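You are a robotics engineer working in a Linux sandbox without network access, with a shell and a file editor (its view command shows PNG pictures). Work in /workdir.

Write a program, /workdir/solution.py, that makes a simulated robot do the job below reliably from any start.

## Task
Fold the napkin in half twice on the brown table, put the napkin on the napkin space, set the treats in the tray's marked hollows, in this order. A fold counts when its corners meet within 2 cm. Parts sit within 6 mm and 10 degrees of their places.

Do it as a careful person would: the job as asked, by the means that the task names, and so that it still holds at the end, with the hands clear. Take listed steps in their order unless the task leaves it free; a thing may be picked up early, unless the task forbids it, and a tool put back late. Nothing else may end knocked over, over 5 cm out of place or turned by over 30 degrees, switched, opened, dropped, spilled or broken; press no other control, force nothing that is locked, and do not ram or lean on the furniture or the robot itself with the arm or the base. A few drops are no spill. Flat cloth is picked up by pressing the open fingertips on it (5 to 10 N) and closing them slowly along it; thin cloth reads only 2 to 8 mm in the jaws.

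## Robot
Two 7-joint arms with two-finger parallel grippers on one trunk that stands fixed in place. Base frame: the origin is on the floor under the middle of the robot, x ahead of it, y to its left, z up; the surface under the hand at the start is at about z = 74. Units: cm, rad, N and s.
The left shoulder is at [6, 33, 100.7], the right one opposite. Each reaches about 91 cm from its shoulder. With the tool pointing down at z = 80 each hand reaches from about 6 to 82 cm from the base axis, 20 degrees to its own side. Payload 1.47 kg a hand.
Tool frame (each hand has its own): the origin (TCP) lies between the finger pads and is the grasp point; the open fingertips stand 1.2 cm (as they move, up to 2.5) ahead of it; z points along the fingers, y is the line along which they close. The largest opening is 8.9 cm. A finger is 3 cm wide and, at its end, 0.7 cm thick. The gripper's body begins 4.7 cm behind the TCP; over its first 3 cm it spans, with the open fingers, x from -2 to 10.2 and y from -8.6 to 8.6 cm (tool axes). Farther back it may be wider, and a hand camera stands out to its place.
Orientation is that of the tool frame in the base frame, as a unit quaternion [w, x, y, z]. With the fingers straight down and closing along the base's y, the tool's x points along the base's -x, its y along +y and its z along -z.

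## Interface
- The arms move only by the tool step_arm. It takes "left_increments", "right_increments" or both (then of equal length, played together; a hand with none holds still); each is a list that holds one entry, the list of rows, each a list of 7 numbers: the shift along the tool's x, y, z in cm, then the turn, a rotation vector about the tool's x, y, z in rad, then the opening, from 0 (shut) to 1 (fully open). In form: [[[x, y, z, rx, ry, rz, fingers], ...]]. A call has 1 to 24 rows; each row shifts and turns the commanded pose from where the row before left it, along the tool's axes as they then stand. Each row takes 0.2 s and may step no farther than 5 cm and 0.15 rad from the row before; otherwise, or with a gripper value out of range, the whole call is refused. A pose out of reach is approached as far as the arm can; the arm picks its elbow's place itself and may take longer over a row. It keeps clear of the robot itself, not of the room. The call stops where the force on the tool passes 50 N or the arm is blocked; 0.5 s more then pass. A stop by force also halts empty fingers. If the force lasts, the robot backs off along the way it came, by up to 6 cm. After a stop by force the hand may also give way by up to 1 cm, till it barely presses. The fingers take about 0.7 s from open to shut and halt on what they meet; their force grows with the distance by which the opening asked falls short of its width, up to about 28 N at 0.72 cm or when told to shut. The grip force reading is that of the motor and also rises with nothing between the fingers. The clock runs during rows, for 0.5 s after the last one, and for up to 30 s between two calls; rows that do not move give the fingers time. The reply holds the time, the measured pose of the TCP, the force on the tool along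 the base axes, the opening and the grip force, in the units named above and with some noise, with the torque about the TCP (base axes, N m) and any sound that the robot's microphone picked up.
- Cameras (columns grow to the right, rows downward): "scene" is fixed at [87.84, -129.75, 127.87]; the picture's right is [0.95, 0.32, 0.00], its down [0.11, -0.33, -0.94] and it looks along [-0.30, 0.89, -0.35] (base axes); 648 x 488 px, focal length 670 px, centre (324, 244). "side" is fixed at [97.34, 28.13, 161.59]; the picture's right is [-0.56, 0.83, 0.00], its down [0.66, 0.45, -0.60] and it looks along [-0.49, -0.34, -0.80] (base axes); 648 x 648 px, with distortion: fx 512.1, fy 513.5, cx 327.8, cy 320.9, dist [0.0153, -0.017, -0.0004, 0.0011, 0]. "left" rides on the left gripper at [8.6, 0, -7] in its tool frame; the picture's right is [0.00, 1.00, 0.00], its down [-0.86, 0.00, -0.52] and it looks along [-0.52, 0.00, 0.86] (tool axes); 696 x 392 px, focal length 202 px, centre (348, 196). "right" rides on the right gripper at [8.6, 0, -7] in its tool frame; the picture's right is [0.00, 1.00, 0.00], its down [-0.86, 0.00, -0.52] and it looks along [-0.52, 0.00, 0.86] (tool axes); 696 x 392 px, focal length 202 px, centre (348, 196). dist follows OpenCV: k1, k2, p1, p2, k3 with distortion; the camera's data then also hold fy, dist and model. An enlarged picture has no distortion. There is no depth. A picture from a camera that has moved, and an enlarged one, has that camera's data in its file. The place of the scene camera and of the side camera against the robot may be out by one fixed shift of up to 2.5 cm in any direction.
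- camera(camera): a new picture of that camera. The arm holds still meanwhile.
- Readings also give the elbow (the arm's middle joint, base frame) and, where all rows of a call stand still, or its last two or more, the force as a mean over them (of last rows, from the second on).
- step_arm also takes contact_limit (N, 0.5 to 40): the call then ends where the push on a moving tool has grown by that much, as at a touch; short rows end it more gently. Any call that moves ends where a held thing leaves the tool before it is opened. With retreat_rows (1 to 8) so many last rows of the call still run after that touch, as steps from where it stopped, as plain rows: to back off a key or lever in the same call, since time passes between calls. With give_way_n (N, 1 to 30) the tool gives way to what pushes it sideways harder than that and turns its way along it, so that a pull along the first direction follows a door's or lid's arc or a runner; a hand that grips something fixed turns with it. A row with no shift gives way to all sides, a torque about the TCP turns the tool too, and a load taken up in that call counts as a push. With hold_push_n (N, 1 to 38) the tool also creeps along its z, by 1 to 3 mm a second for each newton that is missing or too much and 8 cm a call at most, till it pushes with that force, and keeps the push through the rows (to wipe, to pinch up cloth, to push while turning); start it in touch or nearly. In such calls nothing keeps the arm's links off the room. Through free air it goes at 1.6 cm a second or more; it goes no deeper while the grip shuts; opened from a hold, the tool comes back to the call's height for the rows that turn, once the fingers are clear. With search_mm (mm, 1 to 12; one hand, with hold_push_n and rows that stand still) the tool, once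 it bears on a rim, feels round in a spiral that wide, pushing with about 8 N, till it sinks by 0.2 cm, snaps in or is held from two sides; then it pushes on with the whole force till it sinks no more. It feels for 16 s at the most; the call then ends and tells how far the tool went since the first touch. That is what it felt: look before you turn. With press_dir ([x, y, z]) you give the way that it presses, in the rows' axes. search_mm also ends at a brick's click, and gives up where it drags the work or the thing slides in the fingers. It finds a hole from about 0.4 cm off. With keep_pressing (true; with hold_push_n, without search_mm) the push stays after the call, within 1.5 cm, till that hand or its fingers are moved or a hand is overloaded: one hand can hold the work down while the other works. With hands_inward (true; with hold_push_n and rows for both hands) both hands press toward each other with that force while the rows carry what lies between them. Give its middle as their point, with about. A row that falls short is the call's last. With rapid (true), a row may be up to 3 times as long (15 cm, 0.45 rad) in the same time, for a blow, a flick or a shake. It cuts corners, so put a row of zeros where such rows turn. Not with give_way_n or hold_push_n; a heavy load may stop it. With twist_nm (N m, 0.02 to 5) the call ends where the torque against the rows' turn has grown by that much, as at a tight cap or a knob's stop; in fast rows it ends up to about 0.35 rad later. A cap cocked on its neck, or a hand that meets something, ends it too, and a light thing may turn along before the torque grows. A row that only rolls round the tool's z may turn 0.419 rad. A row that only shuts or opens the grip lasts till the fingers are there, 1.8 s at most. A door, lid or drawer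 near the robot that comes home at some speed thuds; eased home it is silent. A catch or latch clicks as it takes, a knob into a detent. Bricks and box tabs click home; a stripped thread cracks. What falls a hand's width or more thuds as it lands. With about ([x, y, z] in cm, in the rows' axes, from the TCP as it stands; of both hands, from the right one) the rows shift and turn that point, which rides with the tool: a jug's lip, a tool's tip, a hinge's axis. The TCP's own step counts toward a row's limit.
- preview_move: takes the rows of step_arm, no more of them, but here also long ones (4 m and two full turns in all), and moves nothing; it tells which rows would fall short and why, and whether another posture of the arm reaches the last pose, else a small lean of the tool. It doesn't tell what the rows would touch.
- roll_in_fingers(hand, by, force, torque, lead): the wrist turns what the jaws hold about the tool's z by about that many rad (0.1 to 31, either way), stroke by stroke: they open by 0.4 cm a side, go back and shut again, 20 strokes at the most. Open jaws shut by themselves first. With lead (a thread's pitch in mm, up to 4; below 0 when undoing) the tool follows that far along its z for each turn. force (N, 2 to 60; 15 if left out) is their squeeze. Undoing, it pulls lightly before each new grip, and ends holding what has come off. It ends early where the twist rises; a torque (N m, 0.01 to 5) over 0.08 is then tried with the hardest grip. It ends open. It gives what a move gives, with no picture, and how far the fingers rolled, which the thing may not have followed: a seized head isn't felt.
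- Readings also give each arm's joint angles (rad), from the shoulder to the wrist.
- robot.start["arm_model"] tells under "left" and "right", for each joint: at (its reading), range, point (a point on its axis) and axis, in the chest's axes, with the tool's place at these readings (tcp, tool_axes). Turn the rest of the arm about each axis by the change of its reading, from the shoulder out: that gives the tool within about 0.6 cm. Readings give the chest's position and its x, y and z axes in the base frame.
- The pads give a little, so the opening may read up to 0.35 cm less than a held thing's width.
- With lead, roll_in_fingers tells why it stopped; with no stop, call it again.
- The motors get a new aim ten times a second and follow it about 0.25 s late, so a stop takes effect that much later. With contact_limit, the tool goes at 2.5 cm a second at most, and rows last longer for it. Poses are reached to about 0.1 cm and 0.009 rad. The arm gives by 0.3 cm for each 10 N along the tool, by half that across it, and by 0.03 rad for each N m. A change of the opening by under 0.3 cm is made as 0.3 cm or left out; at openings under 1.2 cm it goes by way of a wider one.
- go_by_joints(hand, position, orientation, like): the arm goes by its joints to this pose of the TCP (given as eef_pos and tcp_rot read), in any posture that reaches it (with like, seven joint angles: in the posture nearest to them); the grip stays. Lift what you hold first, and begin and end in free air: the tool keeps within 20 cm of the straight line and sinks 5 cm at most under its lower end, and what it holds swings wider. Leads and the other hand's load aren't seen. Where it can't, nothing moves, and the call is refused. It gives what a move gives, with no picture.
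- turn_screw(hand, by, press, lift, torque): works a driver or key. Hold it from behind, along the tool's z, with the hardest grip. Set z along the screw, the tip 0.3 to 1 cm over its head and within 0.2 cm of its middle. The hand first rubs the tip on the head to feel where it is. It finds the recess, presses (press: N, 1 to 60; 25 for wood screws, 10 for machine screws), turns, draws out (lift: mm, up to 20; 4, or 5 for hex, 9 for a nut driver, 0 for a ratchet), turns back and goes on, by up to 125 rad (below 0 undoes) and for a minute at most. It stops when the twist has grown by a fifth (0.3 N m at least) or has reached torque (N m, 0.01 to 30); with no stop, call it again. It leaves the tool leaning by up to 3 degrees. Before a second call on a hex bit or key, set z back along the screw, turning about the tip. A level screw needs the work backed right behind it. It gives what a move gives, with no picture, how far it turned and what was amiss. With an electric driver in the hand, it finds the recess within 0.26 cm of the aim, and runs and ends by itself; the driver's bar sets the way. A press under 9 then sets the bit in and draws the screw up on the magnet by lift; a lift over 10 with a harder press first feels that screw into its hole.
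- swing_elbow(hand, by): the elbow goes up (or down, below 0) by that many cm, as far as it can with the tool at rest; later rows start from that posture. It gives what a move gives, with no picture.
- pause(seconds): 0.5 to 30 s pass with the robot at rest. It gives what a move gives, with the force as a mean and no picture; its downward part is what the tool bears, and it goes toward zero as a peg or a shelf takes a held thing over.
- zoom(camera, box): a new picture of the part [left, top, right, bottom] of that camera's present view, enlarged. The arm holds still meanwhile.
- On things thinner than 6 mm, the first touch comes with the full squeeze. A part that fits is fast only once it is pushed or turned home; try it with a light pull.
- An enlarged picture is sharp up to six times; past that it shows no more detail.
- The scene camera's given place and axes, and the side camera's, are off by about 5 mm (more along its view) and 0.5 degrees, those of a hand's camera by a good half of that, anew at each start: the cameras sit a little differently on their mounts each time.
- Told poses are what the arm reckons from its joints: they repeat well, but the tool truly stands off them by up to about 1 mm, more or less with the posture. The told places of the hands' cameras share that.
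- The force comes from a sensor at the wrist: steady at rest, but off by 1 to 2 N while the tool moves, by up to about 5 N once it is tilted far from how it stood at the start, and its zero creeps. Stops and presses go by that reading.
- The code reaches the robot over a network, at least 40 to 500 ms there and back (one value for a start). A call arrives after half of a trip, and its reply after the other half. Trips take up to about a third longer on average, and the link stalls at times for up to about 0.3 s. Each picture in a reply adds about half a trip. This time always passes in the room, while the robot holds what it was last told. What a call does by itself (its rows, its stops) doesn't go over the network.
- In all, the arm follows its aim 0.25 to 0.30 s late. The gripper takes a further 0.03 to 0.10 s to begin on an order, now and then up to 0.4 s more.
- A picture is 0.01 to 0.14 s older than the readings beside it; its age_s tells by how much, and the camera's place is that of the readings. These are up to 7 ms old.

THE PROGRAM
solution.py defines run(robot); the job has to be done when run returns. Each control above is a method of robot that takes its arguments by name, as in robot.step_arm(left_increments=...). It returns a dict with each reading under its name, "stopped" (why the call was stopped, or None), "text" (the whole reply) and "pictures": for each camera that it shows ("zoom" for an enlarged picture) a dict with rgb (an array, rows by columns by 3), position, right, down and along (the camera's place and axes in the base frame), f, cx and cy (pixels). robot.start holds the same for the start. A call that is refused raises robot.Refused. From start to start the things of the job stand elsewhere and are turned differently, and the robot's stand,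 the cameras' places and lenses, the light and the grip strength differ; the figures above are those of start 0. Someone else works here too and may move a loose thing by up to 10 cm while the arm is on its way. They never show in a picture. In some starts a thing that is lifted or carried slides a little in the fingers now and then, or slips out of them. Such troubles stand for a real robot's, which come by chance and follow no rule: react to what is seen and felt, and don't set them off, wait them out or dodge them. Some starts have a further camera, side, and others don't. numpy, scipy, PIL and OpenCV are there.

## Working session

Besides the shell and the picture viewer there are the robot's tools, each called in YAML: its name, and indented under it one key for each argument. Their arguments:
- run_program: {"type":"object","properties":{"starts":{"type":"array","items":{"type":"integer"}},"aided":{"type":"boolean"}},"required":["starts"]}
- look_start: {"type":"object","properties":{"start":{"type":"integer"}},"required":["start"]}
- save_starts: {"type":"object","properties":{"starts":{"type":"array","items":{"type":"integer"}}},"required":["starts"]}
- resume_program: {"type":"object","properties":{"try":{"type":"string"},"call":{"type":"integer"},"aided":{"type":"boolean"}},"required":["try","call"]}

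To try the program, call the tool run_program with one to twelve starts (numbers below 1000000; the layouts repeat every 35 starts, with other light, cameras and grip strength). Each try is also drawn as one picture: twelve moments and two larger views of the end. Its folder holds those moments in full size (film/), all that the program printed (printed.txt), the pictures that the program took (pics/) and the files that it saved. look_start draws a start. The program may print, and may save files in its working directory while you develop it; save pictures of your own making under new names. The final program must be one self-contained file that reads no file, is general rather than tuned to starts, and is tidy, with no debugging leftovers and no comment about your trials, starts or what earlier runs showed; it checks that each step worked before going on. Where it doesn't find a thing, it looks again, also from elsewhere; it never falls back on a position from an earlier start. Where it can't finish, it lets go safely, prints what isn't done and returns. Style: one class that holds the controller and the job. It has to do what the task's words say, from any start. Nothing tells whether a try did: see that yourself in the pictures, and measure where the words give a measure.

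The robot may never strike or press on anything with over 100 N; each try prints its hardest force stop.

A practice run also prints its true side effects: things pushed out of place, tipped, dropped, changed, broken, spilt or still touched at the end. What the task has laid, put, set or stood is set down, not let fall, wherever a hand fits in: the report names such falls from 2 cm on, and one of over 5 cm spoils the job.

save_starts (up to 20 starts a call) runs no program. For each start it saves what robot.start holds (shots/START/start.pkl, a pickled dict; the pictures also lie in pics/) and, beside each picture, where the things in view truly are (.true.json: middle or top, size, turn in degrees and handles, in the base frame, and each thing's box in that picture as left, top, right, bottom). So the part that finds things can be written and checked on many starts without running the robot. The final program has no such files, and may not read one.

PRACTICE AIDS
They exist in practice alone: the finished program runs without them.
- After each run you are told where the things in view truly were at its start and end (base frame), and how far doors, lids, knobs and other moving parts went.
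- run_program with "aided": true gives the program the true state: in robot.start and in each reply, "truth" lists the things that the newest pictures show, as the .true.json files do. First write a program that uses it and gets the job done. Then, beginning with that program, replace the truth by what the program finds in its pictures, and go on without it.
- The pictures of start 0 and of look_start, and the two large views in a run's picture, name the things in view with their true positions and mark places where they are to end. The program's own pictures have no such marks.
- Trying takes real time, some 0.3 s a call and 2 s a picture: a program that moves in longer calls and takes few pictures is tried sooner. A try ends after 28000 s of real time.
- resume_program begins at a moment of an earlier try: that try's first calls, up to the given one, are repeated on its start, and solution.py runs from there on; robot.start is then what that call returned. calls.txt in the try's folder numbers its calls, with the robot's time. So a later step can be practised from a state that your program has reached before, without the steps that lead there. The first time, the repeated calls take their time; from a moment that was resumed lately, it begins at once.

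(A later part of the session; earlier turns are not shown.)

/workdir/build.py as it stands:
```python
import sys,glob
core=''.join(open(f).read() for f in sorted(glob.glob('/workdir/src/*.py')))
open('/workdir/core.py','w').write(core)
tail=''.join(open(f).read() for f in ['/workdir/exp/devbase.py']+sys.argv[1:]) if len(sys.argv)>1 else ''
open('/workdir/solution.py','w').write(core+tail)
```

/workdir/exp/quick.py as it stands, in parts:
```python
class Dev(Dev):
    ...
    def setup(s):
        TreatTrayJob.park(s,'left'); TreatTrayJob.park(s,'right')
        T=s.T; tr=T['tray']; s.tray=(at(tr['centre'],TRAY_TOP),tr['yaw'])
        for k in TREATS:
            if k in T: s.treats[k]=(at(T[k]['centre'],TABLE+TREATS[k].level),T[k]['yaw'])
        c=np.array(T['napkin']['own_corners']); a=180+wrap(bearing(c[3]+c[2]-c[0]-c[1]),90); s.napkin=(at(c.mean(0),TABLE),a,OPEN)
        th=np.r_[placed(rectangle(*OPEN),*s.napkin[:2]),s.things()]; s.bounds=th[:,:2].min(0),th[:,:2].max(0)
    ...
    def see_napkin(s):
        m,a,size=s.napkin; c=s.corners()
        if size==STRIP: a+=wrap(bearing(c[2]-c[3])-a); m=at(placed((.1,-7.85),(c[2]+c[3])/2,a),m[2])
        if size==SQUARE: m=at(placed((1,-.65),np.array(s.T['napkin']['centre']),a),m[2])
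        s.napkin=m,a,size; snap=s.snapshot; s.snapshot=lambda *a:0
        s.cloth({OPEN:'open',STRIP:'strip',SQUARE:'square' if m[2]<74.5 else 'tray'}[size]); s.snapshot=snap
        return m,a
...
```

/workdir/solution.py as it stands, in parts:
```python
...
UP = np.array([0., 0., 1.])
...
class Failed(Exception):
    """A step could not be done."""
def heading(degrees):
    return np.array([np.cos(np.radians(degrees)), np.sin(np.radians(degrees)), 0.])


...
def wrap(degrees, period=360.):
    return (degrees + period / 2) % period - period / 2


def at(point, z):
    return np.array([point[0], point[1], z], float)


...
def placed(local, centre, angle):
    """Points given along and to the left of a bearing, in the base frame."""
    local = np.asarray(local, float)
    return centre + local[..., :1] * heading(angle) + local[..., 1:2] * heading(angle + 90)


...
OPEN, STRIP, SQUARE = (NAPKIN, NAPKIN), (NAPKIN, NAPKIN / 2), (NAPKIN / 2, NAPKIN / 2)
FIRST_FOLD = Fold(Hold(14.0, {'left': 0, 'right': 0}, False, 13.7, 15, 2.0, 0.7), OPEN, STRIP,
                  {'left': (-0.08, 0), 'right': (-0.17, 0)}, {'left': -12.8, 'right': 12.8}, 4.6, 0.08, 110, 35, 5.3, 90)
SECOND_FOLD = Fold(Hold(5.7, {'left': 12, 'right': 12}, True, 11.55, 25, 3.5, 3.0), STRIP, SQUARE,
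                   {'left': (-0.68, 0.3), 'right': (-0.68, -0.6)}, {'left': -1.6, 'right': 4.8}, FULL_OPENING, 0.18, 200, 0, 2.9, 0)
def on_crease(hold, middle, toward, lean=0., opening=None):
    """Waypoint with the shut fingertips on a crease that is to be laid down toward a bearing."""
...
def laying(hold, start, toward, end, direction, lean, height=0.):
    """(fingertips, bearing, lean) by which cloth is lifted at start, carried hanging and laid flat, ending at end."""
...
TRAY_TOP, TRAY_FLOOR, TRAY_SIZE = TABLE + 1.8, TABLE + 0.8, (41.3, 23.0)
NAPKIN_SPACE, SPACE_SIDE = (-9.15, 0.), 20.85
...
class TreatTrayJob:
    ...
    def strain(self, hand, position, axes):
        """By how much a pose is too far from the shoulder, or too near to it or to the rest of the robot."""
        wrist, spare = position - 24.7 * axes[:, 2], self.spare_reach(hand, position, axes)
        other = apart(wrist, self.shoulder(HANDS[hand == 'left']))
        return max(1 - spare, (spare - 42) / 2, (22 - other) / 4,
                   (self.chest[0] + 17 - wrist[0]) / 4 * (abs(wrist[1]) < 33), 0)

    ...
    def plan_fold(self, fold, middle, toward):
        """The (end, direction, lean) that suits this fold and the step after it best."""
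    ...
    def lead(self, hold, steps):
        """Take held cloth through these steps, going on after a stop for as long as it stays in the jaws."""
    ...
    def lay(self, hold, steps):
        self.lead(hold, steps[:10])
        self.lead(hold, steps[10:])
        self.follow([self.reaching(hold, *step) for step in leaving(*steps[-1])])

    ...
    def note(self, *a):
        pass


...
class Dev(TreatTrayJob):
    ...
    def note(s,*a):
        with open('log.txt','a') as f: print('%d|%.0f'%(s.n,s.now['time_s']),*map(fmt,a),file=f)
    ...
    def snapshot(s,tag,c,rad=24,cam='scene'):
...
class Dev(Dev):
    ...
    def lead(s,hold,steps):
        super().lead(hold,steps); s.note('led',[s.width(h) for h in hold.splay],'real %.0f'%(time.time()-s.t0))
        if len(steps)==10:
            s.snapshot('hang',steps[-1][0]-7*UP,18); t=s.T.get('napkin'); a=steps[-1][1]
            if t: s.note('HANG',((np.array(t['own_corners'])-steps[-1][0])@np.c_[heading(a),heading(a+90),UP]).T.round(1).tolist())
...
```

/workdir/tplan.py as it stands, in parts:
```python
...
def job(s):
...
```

View /workdir/v/m.png

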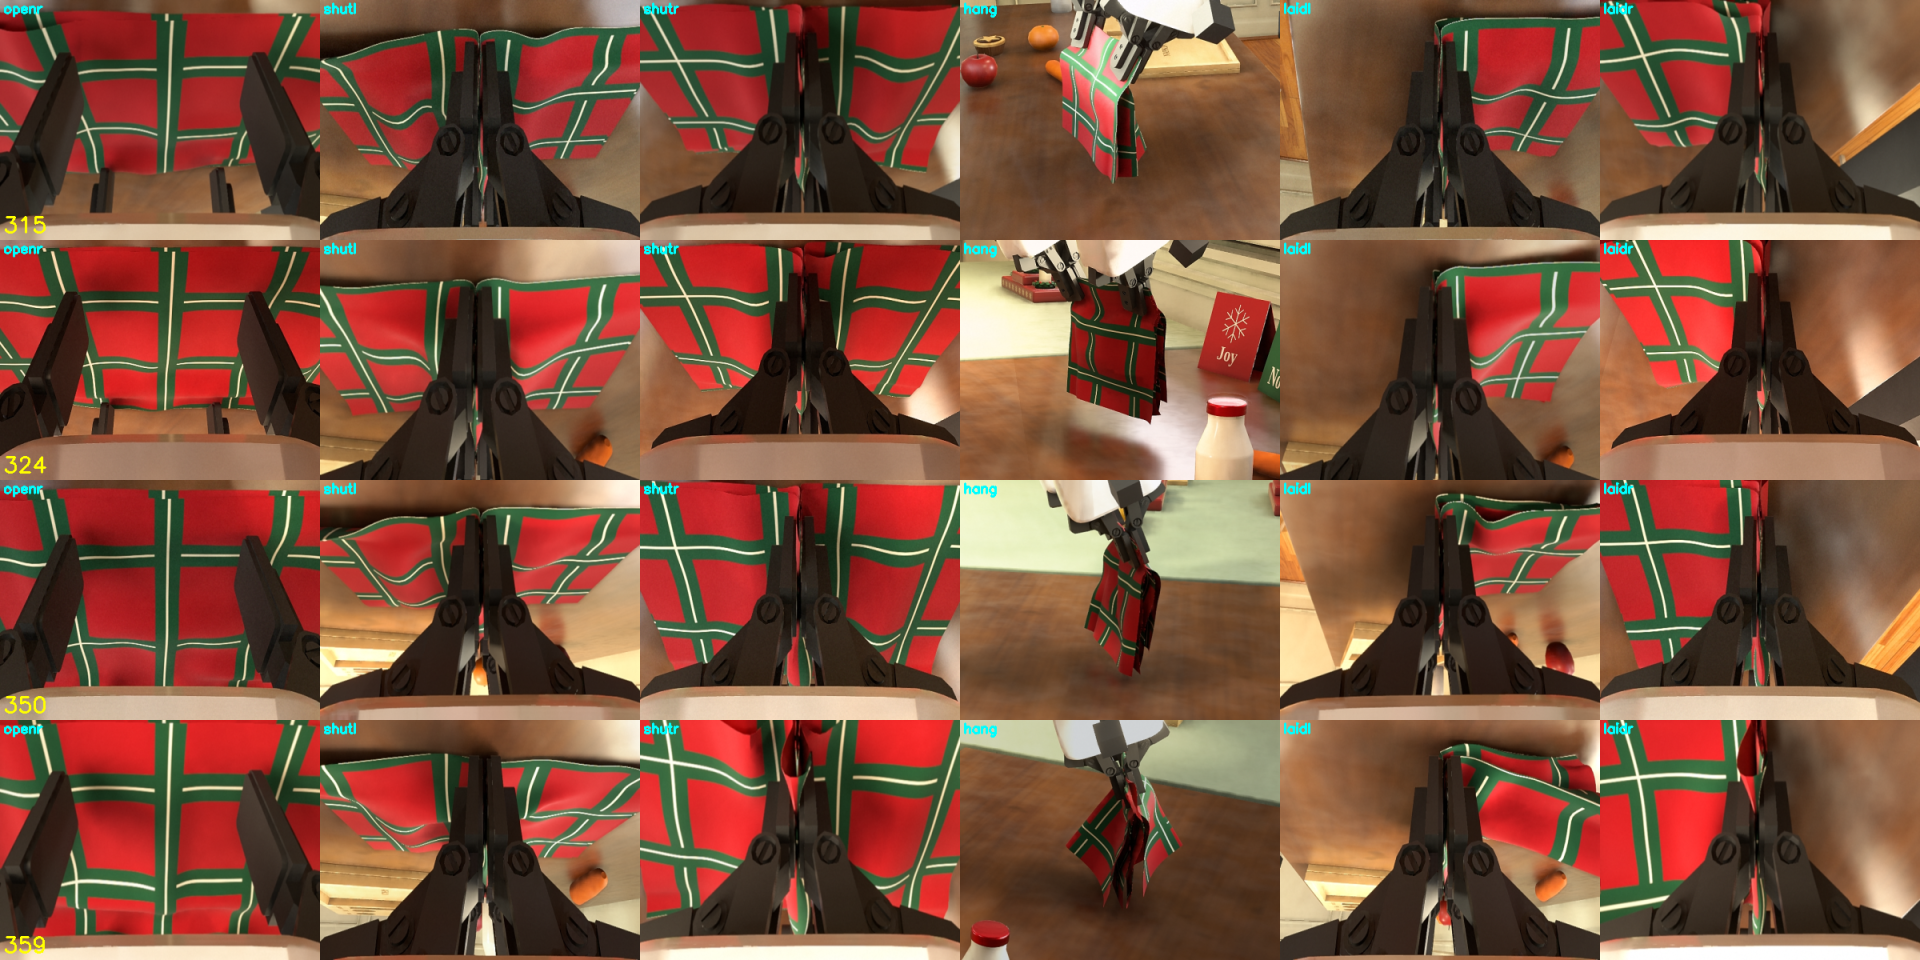

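```bash
cd /workdir
cat > exp/corner.py <<'E'
plain_scooping=scooping
def use_corner():
    global scooping,CARRYING
    def scooping(middle,toward,ahead,opening,rise=0.):
        return plain_scooping(placed((0,-.4),middle,toward-45),toward-45,ahead+(3 if ahead>8 else Dev.tipin-4.8),opening,rise)
    CARRYING=CARRYING._replace(length=19.3)
class Dev(Dev):
    tipin=6.9; corner=False; side=0
    def park(s,h):
        if s.napkin[2]==SQUARE: TreatTrayJob.park(s,h)
    def scoop(s,depth):
        m,a,z=s.napkin; s.napkin=placed((0,s.side),m,a),a,z
        try: return super().scoop(depth)
        finally: s.napkin=m,a,z
    def plan_transfer(self,start,toward):
        if not self.corner:
            return [(p+self.side*heading(d+90),d,l) for p,d,l in super().plan_transfer(start,toward)]
        space=at(placed(NAPKIN_SPACE,*self.tray),TRAY_FLOOR); d=135+wrap(self.tray[1]-180,90)+(0 if 0 else 0); d=135+wrap(self.tray[1],90)
        return laying(CARRYING,start,toward,placed((7.6,0),space,d),d,25,TRAY_TOP+CARRYING.length+2.5)
    def move_napkin(self):
        if not self.corner: return super().move_napkin()
        for attempt in range(3):
            middle,toward=self.see_napkin()
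            if self.scoop(3.2+.4*attempt): break
        else: raise Failed('no scoop')
        self.snapshot('scoop',middle,14); toward-=45
        steps=self.plan_transfer(placed((-3,0),middle,toward),toward)
        self.lead(CARRYING,[(middle+10*UP,toward,0),steps[0]])
        self.lay(CARRYING,steps)
        self.napkin=at(placed(NAPKIN_SPACE,*self.tray),TRAY_FLOOR+.2),steps[-1][1]+45,SQUARE
        self.see_napkin()
        self.note('landed',(np.array(self.T['napkin']['centre'])-placed(NAPKIN_SPACE,*self.tray))@np.c_[heading(steps[-1][1]),heading(steps[-1][1]+90)])
E
cat > exp/varD.py <<'E'
@guarded
def run(j):
    k=j.start_no//35%2
    if k==0: j.corner=True; use_corner()
    else: j.side=1.0
    j.note('VAR',k); j.setup(); j.fold(FIRST_FOLD); j.fold(SECOND_FOLD); j.move_napkin(); print(k,*j.gaps)
E
python build.py exp/quick.py exp/corner.py exp/varD.py; python - <<'E'
import sys; sys.argv=['x']
import tplan, solution as S, numpy as np
S.use_corner()
from solution import *
for s in (0,4,5,7,10,11,17,19):
    j,T=tplan.job(s); j.__class__=S.Dev; j.note=lambda *a:0; j.corner=True
    for fold in FIRST_FOLD,SECOND_FOLD:
        end,d,lean=j.plan_fold(fold,*j.napkin[:2]); j.napkin=(end-fold.behind*heading(d),d+fold.quarter,fold.result)
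    st=j.plan_transfer(j.napkin[0],d-45)
    print(s,end.round(),round(d),'%.1f'%j.strain('right',*S.scooping(*j.napkin[:2],9,4)['right'][:2]),round(st[-1][1]),'%.1f'%max(j.strain('right',*on_crease(S.CARRYING,*x)['right'][:2]) for x in st))
E
```

```text
0 [48.  9. 74.] 200 0.0 131 0.0
4 [48.  9. 74.] 200 0.0 135 0.0
5 [48.  9. 74.] 199 0.0 135 0.0
7 [47.  9. 74.] 200 0.0 138 0.0
10 [48. 11. 74.] 200 0.0 126 0.0
11 [49. 12. 74.] 198 0.0 137 0.0
17 [47.  9. 74.] 200 0.0 136 0.0
19 [47.  9. 74.] 200 0.0 136 0.0
```

```bash
cd /workdir && ls && ls runs | tail -15 && wc -l src/*.py exp/*.py solution.py && cat exp/quick.py exp/corner.py exp/varD.py
```

```text
__pycache__
ana.py
build.py
cl.py
core.py
counter.txt
data.py
dev.py
exp
kin.py
modes.py
mont.py
mounts.pkl
pics
prep.py
runs
shots
solution.py
src
start0
stats.py
t1.py
t2.py
t3.py
t4.py
t5.py
t6.py
tools_truth.py
tplan.py
tplan2.py
tv.py
v
037_start323
037_start331
037_start334
038_start315
038_start319
038_start322
038_start324
038_start350
038_start354
038_start357
038_start359
038_start385
038_start389
038_start392
038_start394
   239 src/a_head.py
   123 src/b_motion.py
    68 src/c_camera.py
    58 src/d_napkin_vision.py
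   100 src/e_thing_vision.py
    58 src/f_survey.py
   192 src/g_cloth.py
   212 src/h_treats.py
    33 src/i_job.py
     7 exp/cloth.py
    26 exp/collect.py
    32 exp/corner.py
    76 exp/devbase.py
    26 exp/full.py
    24 exp/lay.py
    19 exp/pie.py
    32 exp/pin.py
    15 exp/probe.py
    33 exp/quick.py
    17 exp/relay_.py
    38 exp/s1.py
    60 exp/s2.py
    50 exp/s3.py
    12 exp/treats.py
    44 exp/two.py
    12 exp/varA.py
     5 exp/varB.py
     6 exp/varC.py
     6 exp/varD.py
  1230 solution.py
  2853 total
class Dev(Dev):
    """cloth steps on the truth, for experiments"""
    shift1={'left':0,'right':0}; shift2={'left':(0,0),'right':(0,0)}
    def setup(s):
        TreatTrayJob.park(s,'left'); TreatTrayJob.park(s,'right')
        T=s.T; tr=T['tray']; s.tray=(at(tr['centre'],TRAY_TOP),tr['yaw'])
        for k in TREATS:
            if k in T: s.treats[k]=(at(T[k]['centre'],TABLE+TREATS[k].level),T[k]['yaw'])
        c=np.array(T['napkin']['own_corners']); a=180+wrap(bearing(c[3]+c[2]-c[0]-c[1]),90); s.napkin=(at(c.mean(0),TABLE),a,OPEN)
        th=np.r_[placed(rectangle(*OPEN),*s.napkin[:2]),s.things()]; s.bounds=th[:,:2].min(0),th[:,:2].max(0)
    def corners(s,c=None):
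        s.snapshot('',s.napkin[0] if c is None else c,18); return np.array(s.T['napkin']['own_corners'])
    def view_tray(s): pass
    def see_napkin(s):
        m,a,size=s.napkin; c=s.corners()
        if size==STRIP: a+=wrap(bearing(c[2]-c[3])-a); m=at(placed((.1,-7.85),(c[2]+c[3])/2,a),m[2])
        if size==SQUARE: m=at(placed((1,-.65),np.array(s.T['napkin']['centre']),a),m[2])
        s.napkin=m,a,size; snap=s.snapshot; s.snapshot=lambda *a:0
        s.cloth({OPEN:'open',STRIP:'strip',SQUARE:'square' if m[2]<74.5 else 'tray'}[size]); s.snapshot=snap
        return m,a
    def park(s,h):
        if s.napkin[2]==SQUARE: super().park(h)
    def aim(s,fold,hands):
        hold,(middle,toward,_)=fold.hold,s.napkin
        hover=s.reaching(hold._replace(half=max(hold.half,11)),middle+13*UP,toward,0,fold.opening)
        if len(hands)==1: return super().aim(fold,hands)
        if fold.size==STRIP:
            s.follow([{h:(s.pose(h)[0]+6*UP+(8 if h=='left' else -8)*heading(90),s.pose(h)[1],None) for h in HANDS}])
        for h in HANDS: s.travel(h,*hover[h])
        return {h:s.reaching(hold,placed(np.add(fold.offsets[h],s.shift2[h] if fold.size==STRIP else (s.shift1[h],0)),middle,toward),toward)[h] for h in HANDS}
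    def offs(s,tag,tip,a):
        c=s.corners(tip-6*heading(a)); k=(c-at(tip,74))@np.c_[heading(a),heading(a+90),UP]
        s.note('OFF',tag,'gap',max(np.linalg.norm(p-q) for p in c for q in c),'along',k[:,0].round(1),'across',k[:,1].round(1),'z',k[:,2].round(1))
plain_scooping=scooping
def use_corner():
    global scooping,CARRYING
    def scooping(middle,toward,ahead,opening,rise=0.):
        return plain_scooping(placed((0,-.4),middle,toward-45),toward-45,ahead+(3 if ahead>8 else Dev.tipin-4.8),opening,rise)
    CARRYING=CARRYING._replace(length=19.3)
class Dev(Dev):
    tipin=6.9; corner=False; side=0
    def park(s,h):
        if s.napkin[2]==SQUARE: TreatTrayJob.park(s,h)
    def scoop(s,depth):
        m,a,z=s.napkin; s.napkin=placed((0,s.side),m,a),a,z
        try: return super().scoop(depth)
        finally: s.napkin=m,a,z
    def plan_transfer(self,start,toward):
        if not self.corner:
            return [(p+self.side*heading(d+90),d,l) for p,d,l in super().plan_transfer(start,toward)]
        space=at(placed(NAPKIN_SPACE,*self.tray),TRAY_FLOOR); d=135+wrap(self.tray[1]-180,90)+(0 if 0 else 0); d=135+wrap(self.tray[1],90)
        return laying(CARRYING,start,toward,placed((7.6,0),space,d),d,25,TRAY_TOP+CARRYING.length+2.5)
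    def move_napkin(self):
        if not self.corner: return super().move_napkin()
        for attempt in range(3):
            middle,toward=self.see_napkin()
            if self.scoop(3.2+.4*attempt): break
        else: raise Failed('no scoop')
        self.snapshot('scoop',middle,14); toward-=45
        steps=self.plan_transfer(placed((-3,0),middle,toward),toward)
        self.lead(CARRYING,[(middle+10*UP,toward,0),steps[0]])
        self.lay(CARRYING,steps)
        self.napkin=at(placed(NAPKIN_SPACE,*self.tray),TRAY_FLOOR+.2),steps[-1][1]+45,SQUARE
        self.see_napkin()
        self.note('landed',(np.array(self.T['napkin']['centre'])-placed(NAPKIN_SPACE,*self.tray))@np.c_[heading(steps[-1][1]),heading(steps[-1][1]+90)])
@guarded
def run(j):
    k=j.start_no//35%2
    if k==0: j.corner=True; use_corner()
    else: j.side=1.0
    j.note('VAR',k); j.setup(); j.fold(FIRST_FOLD); j.fold(SECOND_FOLD); j.move_napkin(); print(k,*j.gaps)
```

```bash
cd /workdir && cat src/a_head.py src/b_motion.py
```

```text
"""Fold a napkin twice, lay it on its space in the tray, then set the treats in their hollows."""
import itertools
from collections import namedtuple

import cv2
import numpy as np
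from scipy import ndimage, optimize
from scipy.spatial.transform import Rotation

HANDS = ('left', 'right')
UP = np.array([0., 0., 1.])
TABLE = 74.0
FULL_OPENING = 8.89
CAMERA_IN_TOOL = np.array([8.6, 0., -7.])
CLEAR_RAY = np.array([-0.24, 0., 0.97])  # middle of the view that the fingers leave free (tool axes)
REST_POSTURE = np.array([0., 0., 0., 2., 0., 1., 0.])
HANDY = np.array([42., 12.])  # where both hands work with ease
MOUNT_ERROR = np.array([0.25, 0.25, 0.3, 0.005, 0.005, 0.005])  # usual shift and turn of a hand camera

NAPKIN, PITCH, BAND = 32.0, 6.4, 1.8  # side, and spacing and width of its green bands


class Failed(Exception):
    """A step could not be done."""


def heading(degrees):
    return np.array([np.cos(np.radians(degrees)), np.sin(np.radians(degrees)), 0.])


def bearing(v):
    return np.degrees(np.arctan2(v[1], v[0]))


def wrap(degrees, period=360.):
    return (degrees + period / 2) % period - period / 2


def at(point, z):
    return np.array([point[0], point[1], z], float)


def apart(a, b):
    return np.hypot(a[0] - b[0], a[1] - b[1])


def turn(axis, degrees):
    return Rotation.from_rotvec(np.asarray(axis) * np.radians(degrees)).as_matrix()


def leaning(toward, degrees):
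    """Rotation that tips the hand's body toward a bearing."""
    return turn(heading(toward + 90), degrees)


def pointing_down(camera_side):
    """Tool axes with the fingers straight down and the camera on the given bearing."""
    return np.stack([heading(camera_side), heading(camera_side - 90), -UP], axis=1)


def tip_ahead(opening):
    """How far the fingertips stand ahead of the TCP."""
    return np.interp(opening, [0, 3, 4.5, 6, 7, 8, 8.9], [2.5, 2.47, 2.36, 2.15, 1.9, 1.6, 1.2])


def redness(rgb):
    return (rgb[..., 0] - rgb[..., 1]) / (rgb[..., 0] + rgb[..., 1] + 20)


def plaid(along, across):
    """The napkin's redness at these distances from a crossing of its bands."""
    band = [np.clip(0.5 + 5 * (BAND / 2 - np.abs(wrap(d, PITCH))), 0, 1) for d in (along[:, None], across[None, :])]
    return (0.6 - np.maximum(*band)).astype(np.float32)


def best_match(image, template):
    """Correlation of the template's best fit and the (row, column) of its middle there."""
    scores = cv2.matchTemplate(np.nan_to_num(image, nan=0.15), template, cv2.TM_CCOEFF_NORMED)
    row, column = np.unravel_index(scores.argmax(), scores.shape)
    scores = np.pad(scores, 1, mode='reflect')
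    lines = scores[row:row + 3, column + 1], scores[row + 1, column:column + 3]
    fraction = [0.5 * (a - c) / min(a - 2 * b + c, -1e-6) for a, b, c in lines]
    return scores.max(), np.array([row, column]) + fraction + (np.array(template.shape) - 1) / 2


def place_of(places, index):
    return places[0, 0] + index[0] * (places[1, 0] - places[0, 0]) + index[1] * (places[0, 1] - places[0, 0])


def brightness(rgb):
    return np.log(rgb[..., 1] + rgb[..., 2] + 40)


def warmth(rgb):
    return np.log(np.maximum(rgb[..., 0] - rgb[..., 2], 0) + 40)


def depth_of_colour(rgb):
    return 2 * np.log((rgb[..., 0] + 20) / (rgb[..., 1] + rgb[..., 2] + 40))


def ring(radius, sign=1, centre=(0, 0)):
    """Outline rows (x, y, nx, ny); the normals point inward for sign 1."""
    out = np.array([heading(a)[:2] for a in np.arange(0, 360, 10)])
    return np.c_[centre + radius * out, -sign * out]


def polygon(corners, sign=1):
    """Outline rows of a counter-clockwise polygon."""
    rows = []
    for a, b in zip(np.array(corners, float), np.roll(corners, -1, axis=0)):
        length = np.linalg.norm(b - a)
        normal = sign * np.array([a[1] - b[1], b[0] - a[0]]) / length
        count = int(np.ceil(length / 0.6))
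        rows += [np.r_[a + (b - a) * (n + 0.5) / count, normal] for n in range(count)]
    return np.array(rows)


def rectangle(length, width, sign=1, centre=(0, 0)):
    return polygon(np.array([(-1, -1), (1, -1), (1, 1), (-1, 1)]) * [length / 2, width / 2] + centre, sign)


def placed(local, centre, angle):
    """Points given along and to the left of a bearing, in the base frame."""
    local = np.asarray(local, float)
    return centre + local[..., :1] * heading(angle) + local[..., 1:2] * heading(angle + 90)


def outside(points, centre, angle, size):
    """How far points lie outside a rectangle; below zero within it."""
    local = (points - centre) @ np.c_[heading(angle), heading(angle + 90)]
    return (np.abs(local) - np.divide(size, 2)).max(-1)


# How the hands hold a crease. half: half their spacing; splay: how far each leans outward
# length: cloth that hangs from the fingertips; tilt: their lean as it touches down
# drag, tail: how far it is drawn along while and after it is lowered
Hold = namedtuple('Hold', 'half splay back_to_back length tilt drag tail')
CARRYING = Hold(0.0, {'right': 0}, False, 13.8, 25, 2.5, 1.8)
SCOOP_LEAN = 40

# size, result: the napkin before and after; offsets: of each pinch from its even place; marks: the crossings by them
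# least: what the jaws read with all layers in them; direction, lean: how it is best laid down
# behind: where its middle then lies from the fingertips; quarter: the turn from there to its new bearing
Fold = namedtuple('Fold', 'hold size result offsets marks opening least direction lean behind quarter')
OPEN, STRIP, SQUARE = (NAPKIN, NAPKIN), (NAPKIN, NAPKIN / 2), (NAPKIN / 2, NAPKIN / 2)
FIRST_FOLD = Fold(Hold(14.0, {'left': 0, 'right': 0}, False, 13.7, 15, 2.0, 0.7), OPEN, STRIP,
                  {'left': (-0.08, 0), 'right': (-0.17, 0)}, {'left': -12.8, 'right': 12.8}, 4.6, 0.08, 110, 35, 5.3, 90)
SECOND_FOLD = Fold(Hold(5.7, {'left': 12, 'right': 12}, True, 11.55, 25, 3.5, 3.0), STRIP, SQUARE,
                   {'left': (-0.68, 0.3), 'right': (-0.68, -0.6)}, {'left': -1.6, 'right': 4.8}, FULL_OPENING, 0.18, 200, 0, 2.9, 0)


def on_crease(hold, middle, toward, lean=0., opening=None):
    """Waypoint with the shut fingertips on a crease that is to be laid down toward a bearing."""
    waypoint = {}
    for hand, splay in hold.splay.items():
        side = toward + (90 if hand == 'right' else -90)
        axes = leaning(toward, lean) @ leaning(side, splay) @ pointing_down(side if hold.back_to_back else toward - 90)
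        tip = middle + hold.half * heading(side) + 1.5 * np.sin(np.radians(splay)) * UP
        waypoint[hand] = tip - tip_ahead(0) * axes[:, 2], axes, opening
    return waypoint


def laying(hold, start, toward, end, direction, lean, height=0.):
    """(fingertips, bearing, lean) by which cloth is lifted at start, carried hanging and laid flat, ending at end."""
    forward, run = heading(direction), hold.length + hold.drag
    touch = end - (run + hold.tail) * forward
    hanging = touch - 1.5 * forward + (hold.length + 2) * UP
    steps = [(at(start + share * (hanging - start), max(hanging[2], height)), toward + share * (direction - toward),
              hold.tilt * share ** 2) for share in np.linspace(0, 1, 9)] + [(hanging, direction, hold.tilt)]
    for share in np.linspace(0, 1, 9):
        tip = touch + run * (1 - (1 - share) ** 1.4) * forward + np.interp(share, (0, 1), (hold.length - 0.3, 1.5)) * UP
        steps.append((tip, direction, np.interp(share, (0.3, 0.9), (hold.tilt, lean))))
    return steps + [(end + z * UP, direction, lean) for z in (1.5, 1 + lean / 150)]


def leaving(tip, toward, lean):
    """(fingertips, bearing, lean, opening) by which a crease that has been laid down is let go."""
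    steps = [(tip, toward, lean, opening) for opening in np.interp(range(4), (0, 2), (1.3, 4 - lean / 16))]
    return steps + [(tip + ahead * heading(toward) + rise * UP, toward, lean * (rise < 5), None)
                    for ahead, rise in ((2, 1.8), (2 + lean / 25, 3.7), (3 + lean / 25, 12))]


def scooping(middle, toward, ahead, opening, rise=0., lean=None):
    """Waypoint with the lower fingertips just off the table, this far from the napkin's middle toward its crease."""
    lean = SCOOP_LEAN if lean is None else lean
    waypoint, lower = {}, leaning(toward, lean) @ heading(toward)
    for hand, (position, axes, _) in on_crease(CARRYING, middle + ahead * heading(toward), toward, lean).items():
        lip = at(position + tip_ahead(0) * axes[:, 2], TABLE + 0.08 - 0.7 * lower[2] + 1.5 * abs(axes[2, 0]) + rise)
        waypoint[hand] = lip - lower * opening / 2 - axes[:, 2] * tip_ahead(opening), axes, opening
    return waypoint


# outline, level: what is seen from above and how high it lies; turns: the bearings to try for it
# tint: green's share between blue and red; squeeze: opening asked of the jaws; grip: height of the fingertips
Treat = namedtuple('Treat', 'outline level turns features least tint width squeeze height grip hollow')
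CARROT_SIDE = [(-5.8, 0.9), (-4.6, 1.26), (1.2, 1.15), (4.95, 0.85), (5.9, 0.28)]
CARROT = polygon([(x, -y) for x, y in CARROT_SIDE] + CARROT_SIDE[::-1])
PIE = np.r_[ring(2.13, -1), polygon([heading(36 * n)[:2] * (0.95 if n % 2 else 2.0) for n in range(10)])]
TREATS = {
    'carrot': Treat(CARROT, 1.1, range(0, 360, 6), [warmth], 0.78, (0.2, 0.6), 2.3, 1.5, 2.5, 0.2, (4.43, 0.)),
    'pie': Treat(PIE, 2.7, range(0, 72, 9), [brightness], 0.55, None, 5.4, 4.9, 2.9, 1.25, (9.62, -4.5)),
    'apple': Treat(ring(2.77), 2.6, [0], [redness, depth_of_colour], 0.5, (-0.6, 0.18), 5.5, 4.7, 4.8, 1.3, (17.03, -4.5)),
    'orange': Treat(ring(2.8), 2.2, [0], [warmth, depth_of_colour], 0.55, (0.2, 0.8), 5.5, 4.7, 4.4, 1.25, (17.03, 6.2)),
    'milk': Treat(ring(1.62), 10.2, [0], [redness, depth_of_colour], 0.6, (-0.6, 0.18), 4.8, 4.0, 10.4, 4.0, (9.62, 6.2)),
}
TRAY_TOP, TRAY_FLOOR, TRAY_SIZE = TABLE + 1.8, TABLE + 0.8, (41.3, 23.0)
NAPKIN_SPACE, SPACE_SIDE = (-9.15, 0.), 20.85
TRAY_FRAME = np.r_[rectangle(*TRAY_SIZE), rectangle(SPACE_SIDE, SPACE_SIDE, -1, NAPKIN_SPACE),
                   rectangle(3.2, 14, -1, TREATS['carrot'].hollow)]
HOLLOWS = {name: ring(radius, -1, TREATS[name].hollow)
           for name, radius in (('pie', 2.6), ('apple', 2.4), ('orange', 2.4), ('milk', 2.55))}


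def in_hand_boxes(opening):
    """The room that a hand takes, as (lowest, highest) corners in the tool's axes."""
    return np.array([((-1.5, -opening / 2 - 1.0, -1), (1.5, opening / 2 + 1.0, 2.5)),
                     ((-2, -opening / 2 - 2.5, -4), (2, opening / 2 + 2.5, -1)),
                     ((-2, -8.6, -11), (2, 8.6, -4)),
                     ((2, -3, -13), (10.5, 3, -4.7)),
                     ((-4.5, -6.5, -26), (4.5, 6.5, -7.7))])


def surface(name, centre, angle):
    """Points on the sides and top of a treat whose outline lies at this place."""
    treat = TREATS[name]
    shape = CARROT if name == 'carrot' else ring(treat.width / 2)
    sections = [(1, treat.level), (0.6, treat.height)]
    if name == 'milk':
        sections = [(1, 2), (1, 4), (1, 6), (0.8, 8), (0.7, treat.height)]
    return np.concatenate([placed(size * shape[::2, :2], centre + (z - treat.level) * UP, angle)
                           for size, z in sections])


def clearance(position, axes, opening, obstacles):
    local = ((obstacles - position) @ axes)[:, None]
    low, high = in_hand_boxes(opening).transpose(1, 0, 2)
    return np.linalg.norm(np.maximum(np.maximum(low - local, local - high), 0), axis=2).min(initial=99)


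class TreatTrayJob:
    def __init__(self, robot):
        self.robot = robot
        self.now = robot.start
        self.chest = np.array(robot.start['chest position'], float)
        self.opening = {h: min(FULL_OPENING, robot.start[h + '_grip_width']) for h in HANDS}
        self.mount = {h: np.zeros(6) for h in HANDS}
        self.tray = None  # middle, bearing
        self.napkin = None  # middle, bearing, size; its creases lie ahead and to the right
        self.bounds = None  # lowest and highest corner of the area that is known to be table
        self.treats, self.seated = {}, set()

    # ---------------------------------------------------------------- arms

    def call(self, control, **arguments):
        reply = getattr(self.robot, control)(**arguments)
        if 'left_eef_pos' in reply:
            self.now = reply
        return reply

    def pose(self, hand):
        w, x, y, z = self.now[hand + '_tcp_rot']
        return np.array(self.now[hand + '_eef_pos'], float), Rotation.from_quat([x, y, z, w]).as_matrix()

    def width(self, hand):
        return self.now[hand + '_grip_width']

    def shoulder(self, hand):
        return self.chest + self.robot.start['arm_model'][hand]['point'][0]

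    def outward(self, hand, point):
        return bearing(point - self.shoulder(hand))

    def spare_reach(self, hand, position, axes):
        """Length left in the arm at this pose, below zero when it is out of reach."""
        span = position - 24.7 * axes[:, 2] - self.shoulder(hand)
        along = span @ axes[:, 2]
        return 64.9 - np.hypot(along, np.sqrt(span @ span - along ** 2) - 7.6)

    def strain(self, hand, position, axes):
        """By how much a pose is too far from the shoulder, or too near to it or to the rest of the robot."""
        wrist, spare = position - 24.7 * axes[:, 2], self.spare_reach(hand, position, axes)
        other = apart(wrist, self.shoulder(HANDS[hand == 'left']))
        return max(1 - spare, (spare - 42) / 2, (22 - other) / 4,
                   (self.chest[0] + 17 - wrist[0]) / 4 * (abs(wrist[1]) < 33), 0)

    def posture(self, hand, position, axes):
        """Joint angles for a pose, with the elbow up and the wrist far from its limits."""
        model = self.robot.start['arm_model'][hand]
        points, directions = np.array(model['point']) + self.chest, np.array(model['axis'], float)
        low, high = np.array(model['range']).T
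        angles = REST_POSTURE.copy()
        for step in range(80):
            rotation, shift, joints = np.eye(3), np.zeros(3), []
            for point, axis, change in zip(points, directions, angles - model['at']):
                joints.append((rotation @ point + shift, rotation @ axis))
                local = turn(axis, np.degrees(change))
                shift, rotation = shift + rotation @ (point - local @ point), rotation @ local
            tcp = rotation @ (self.chest + model['tcp']) + shift
            twist = Rotation.from_matrix(axes @ np.array(model['tool_axes']) @ rotation.T).as_rotvec()
            error = np.r_[(position - tcp) / 30, twist]
            if step >= 40 and np.linalg.norm(error) < 2e-3:
                break
            jacobian = np.array([np.r_[np.cross(a, tcp - p) / 30, a] for p, a in joints]).T
            inverse = jacobian.T @ np.linalg.inv(jacobian @ jacobian.T + 1e-3 * np.eye(6))
            change = inverse @ error
            if step < 40:
                change += 0.3 * (np.eye(7) - inverse @ jacobian) @ (REST_POSTURE - angles)
            angles = np.clip(angles + change / max(1, np.abs(change).max() / 0.4), low + 0.08, high - 0.08)
        return angles

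    def follow(self, waypoints, step=4.0, **options):
        """Move through waypoints {hand: (position, axes, opening or None)}; True if the last was reached."""
        last = {h: self.pose(h) for h in waypoints[0]}
        rows = {h: [] for h in last}
        for waypoint in waypoints:
            twists = {h: Rotation.from_matrix(last[h][1].T @ waypoint[h][1]).as_rotvec() for h in last}
            count = int(np.ceil(max(max(np.linalg.norm(waypoint[h][0] - last[h][0]) / step,
                                        np.linalg.norm(twists[h]) / 0.14, 0.5) for h in last)))
            for hand, (position, axes, opening) in waypoint.items():
                if opening is not None:
                    self.opening[hand] = opening
                shift, frame = (position - last[hand][0]) / count, last[hand][1]
                for _ in range(count):
                    row = np.r_[frame.T @ shift, twists[hand] / count, self.opening[hand] / FULL_OPENING]
                    rows[hand].append(row.tolist())
                    frame = frame @ Rotation.from_rotvec(twists[hand] / count).as_matrix()
                last[hand] = position, axes
        for first in range(0, len(rows[hand]), 24):
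            increments = {h + '_increments': [rows[h][first:first + 24]] for h in rows}
            if self.call('step_arm', **increments, **options)['stopped']:
                return False
        return all(self.is_at(h, *last[h]) for h in last)

    def is_at(self, hand, position, axes):
        here, frame = self.pose(hand)
        return np.linalg.norm(here - position) < 0.6 and Rotation.from_matrix(frame.T @ axes).magnitude() < 0.05

    def move(self, hand, position, axes=None, opening=None, **options):
        axes = self.pose(hand)[1] if axes is None else axes
        return self.follow([{hand: (position, axes, opening)}], **options)

    def travel(self, hand, position, axes, opening=None):
        """Bring an empty hand to a pose in free air, in a good posture."""
        here, frame = self.pose(hand)
        if here[2] < TABLE + 19:
            self.move(hand, at(here, TABLE + 20))
        high = at(position, max(position[2], TABLE + 20))
        x, y, z, w = Rotation.from_matrix(axes).as_quat().tolist()
        try:
            self.call('go_by_joints', hand=hand, position=high.tolist(), orientation=[w, x, y, z],
                      like=self.posture(hand, high, axes).tolist())
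        except self.robot.Refused:
            self.move(hand, high, axes)
        if opening is None and self.is_at(hand, position, axes):
            return True
        return self.follow([{hand: (high, axes, opening)}, {hand: (position, axes, None)}])

    def park(self, hand):
        side = 1 if hand == 'left' else -1
        self.travel(hand, self.shoulder(hand) + [36, 14 * side, 10], pointing_down(20 * side), FULL_OPENING)
```

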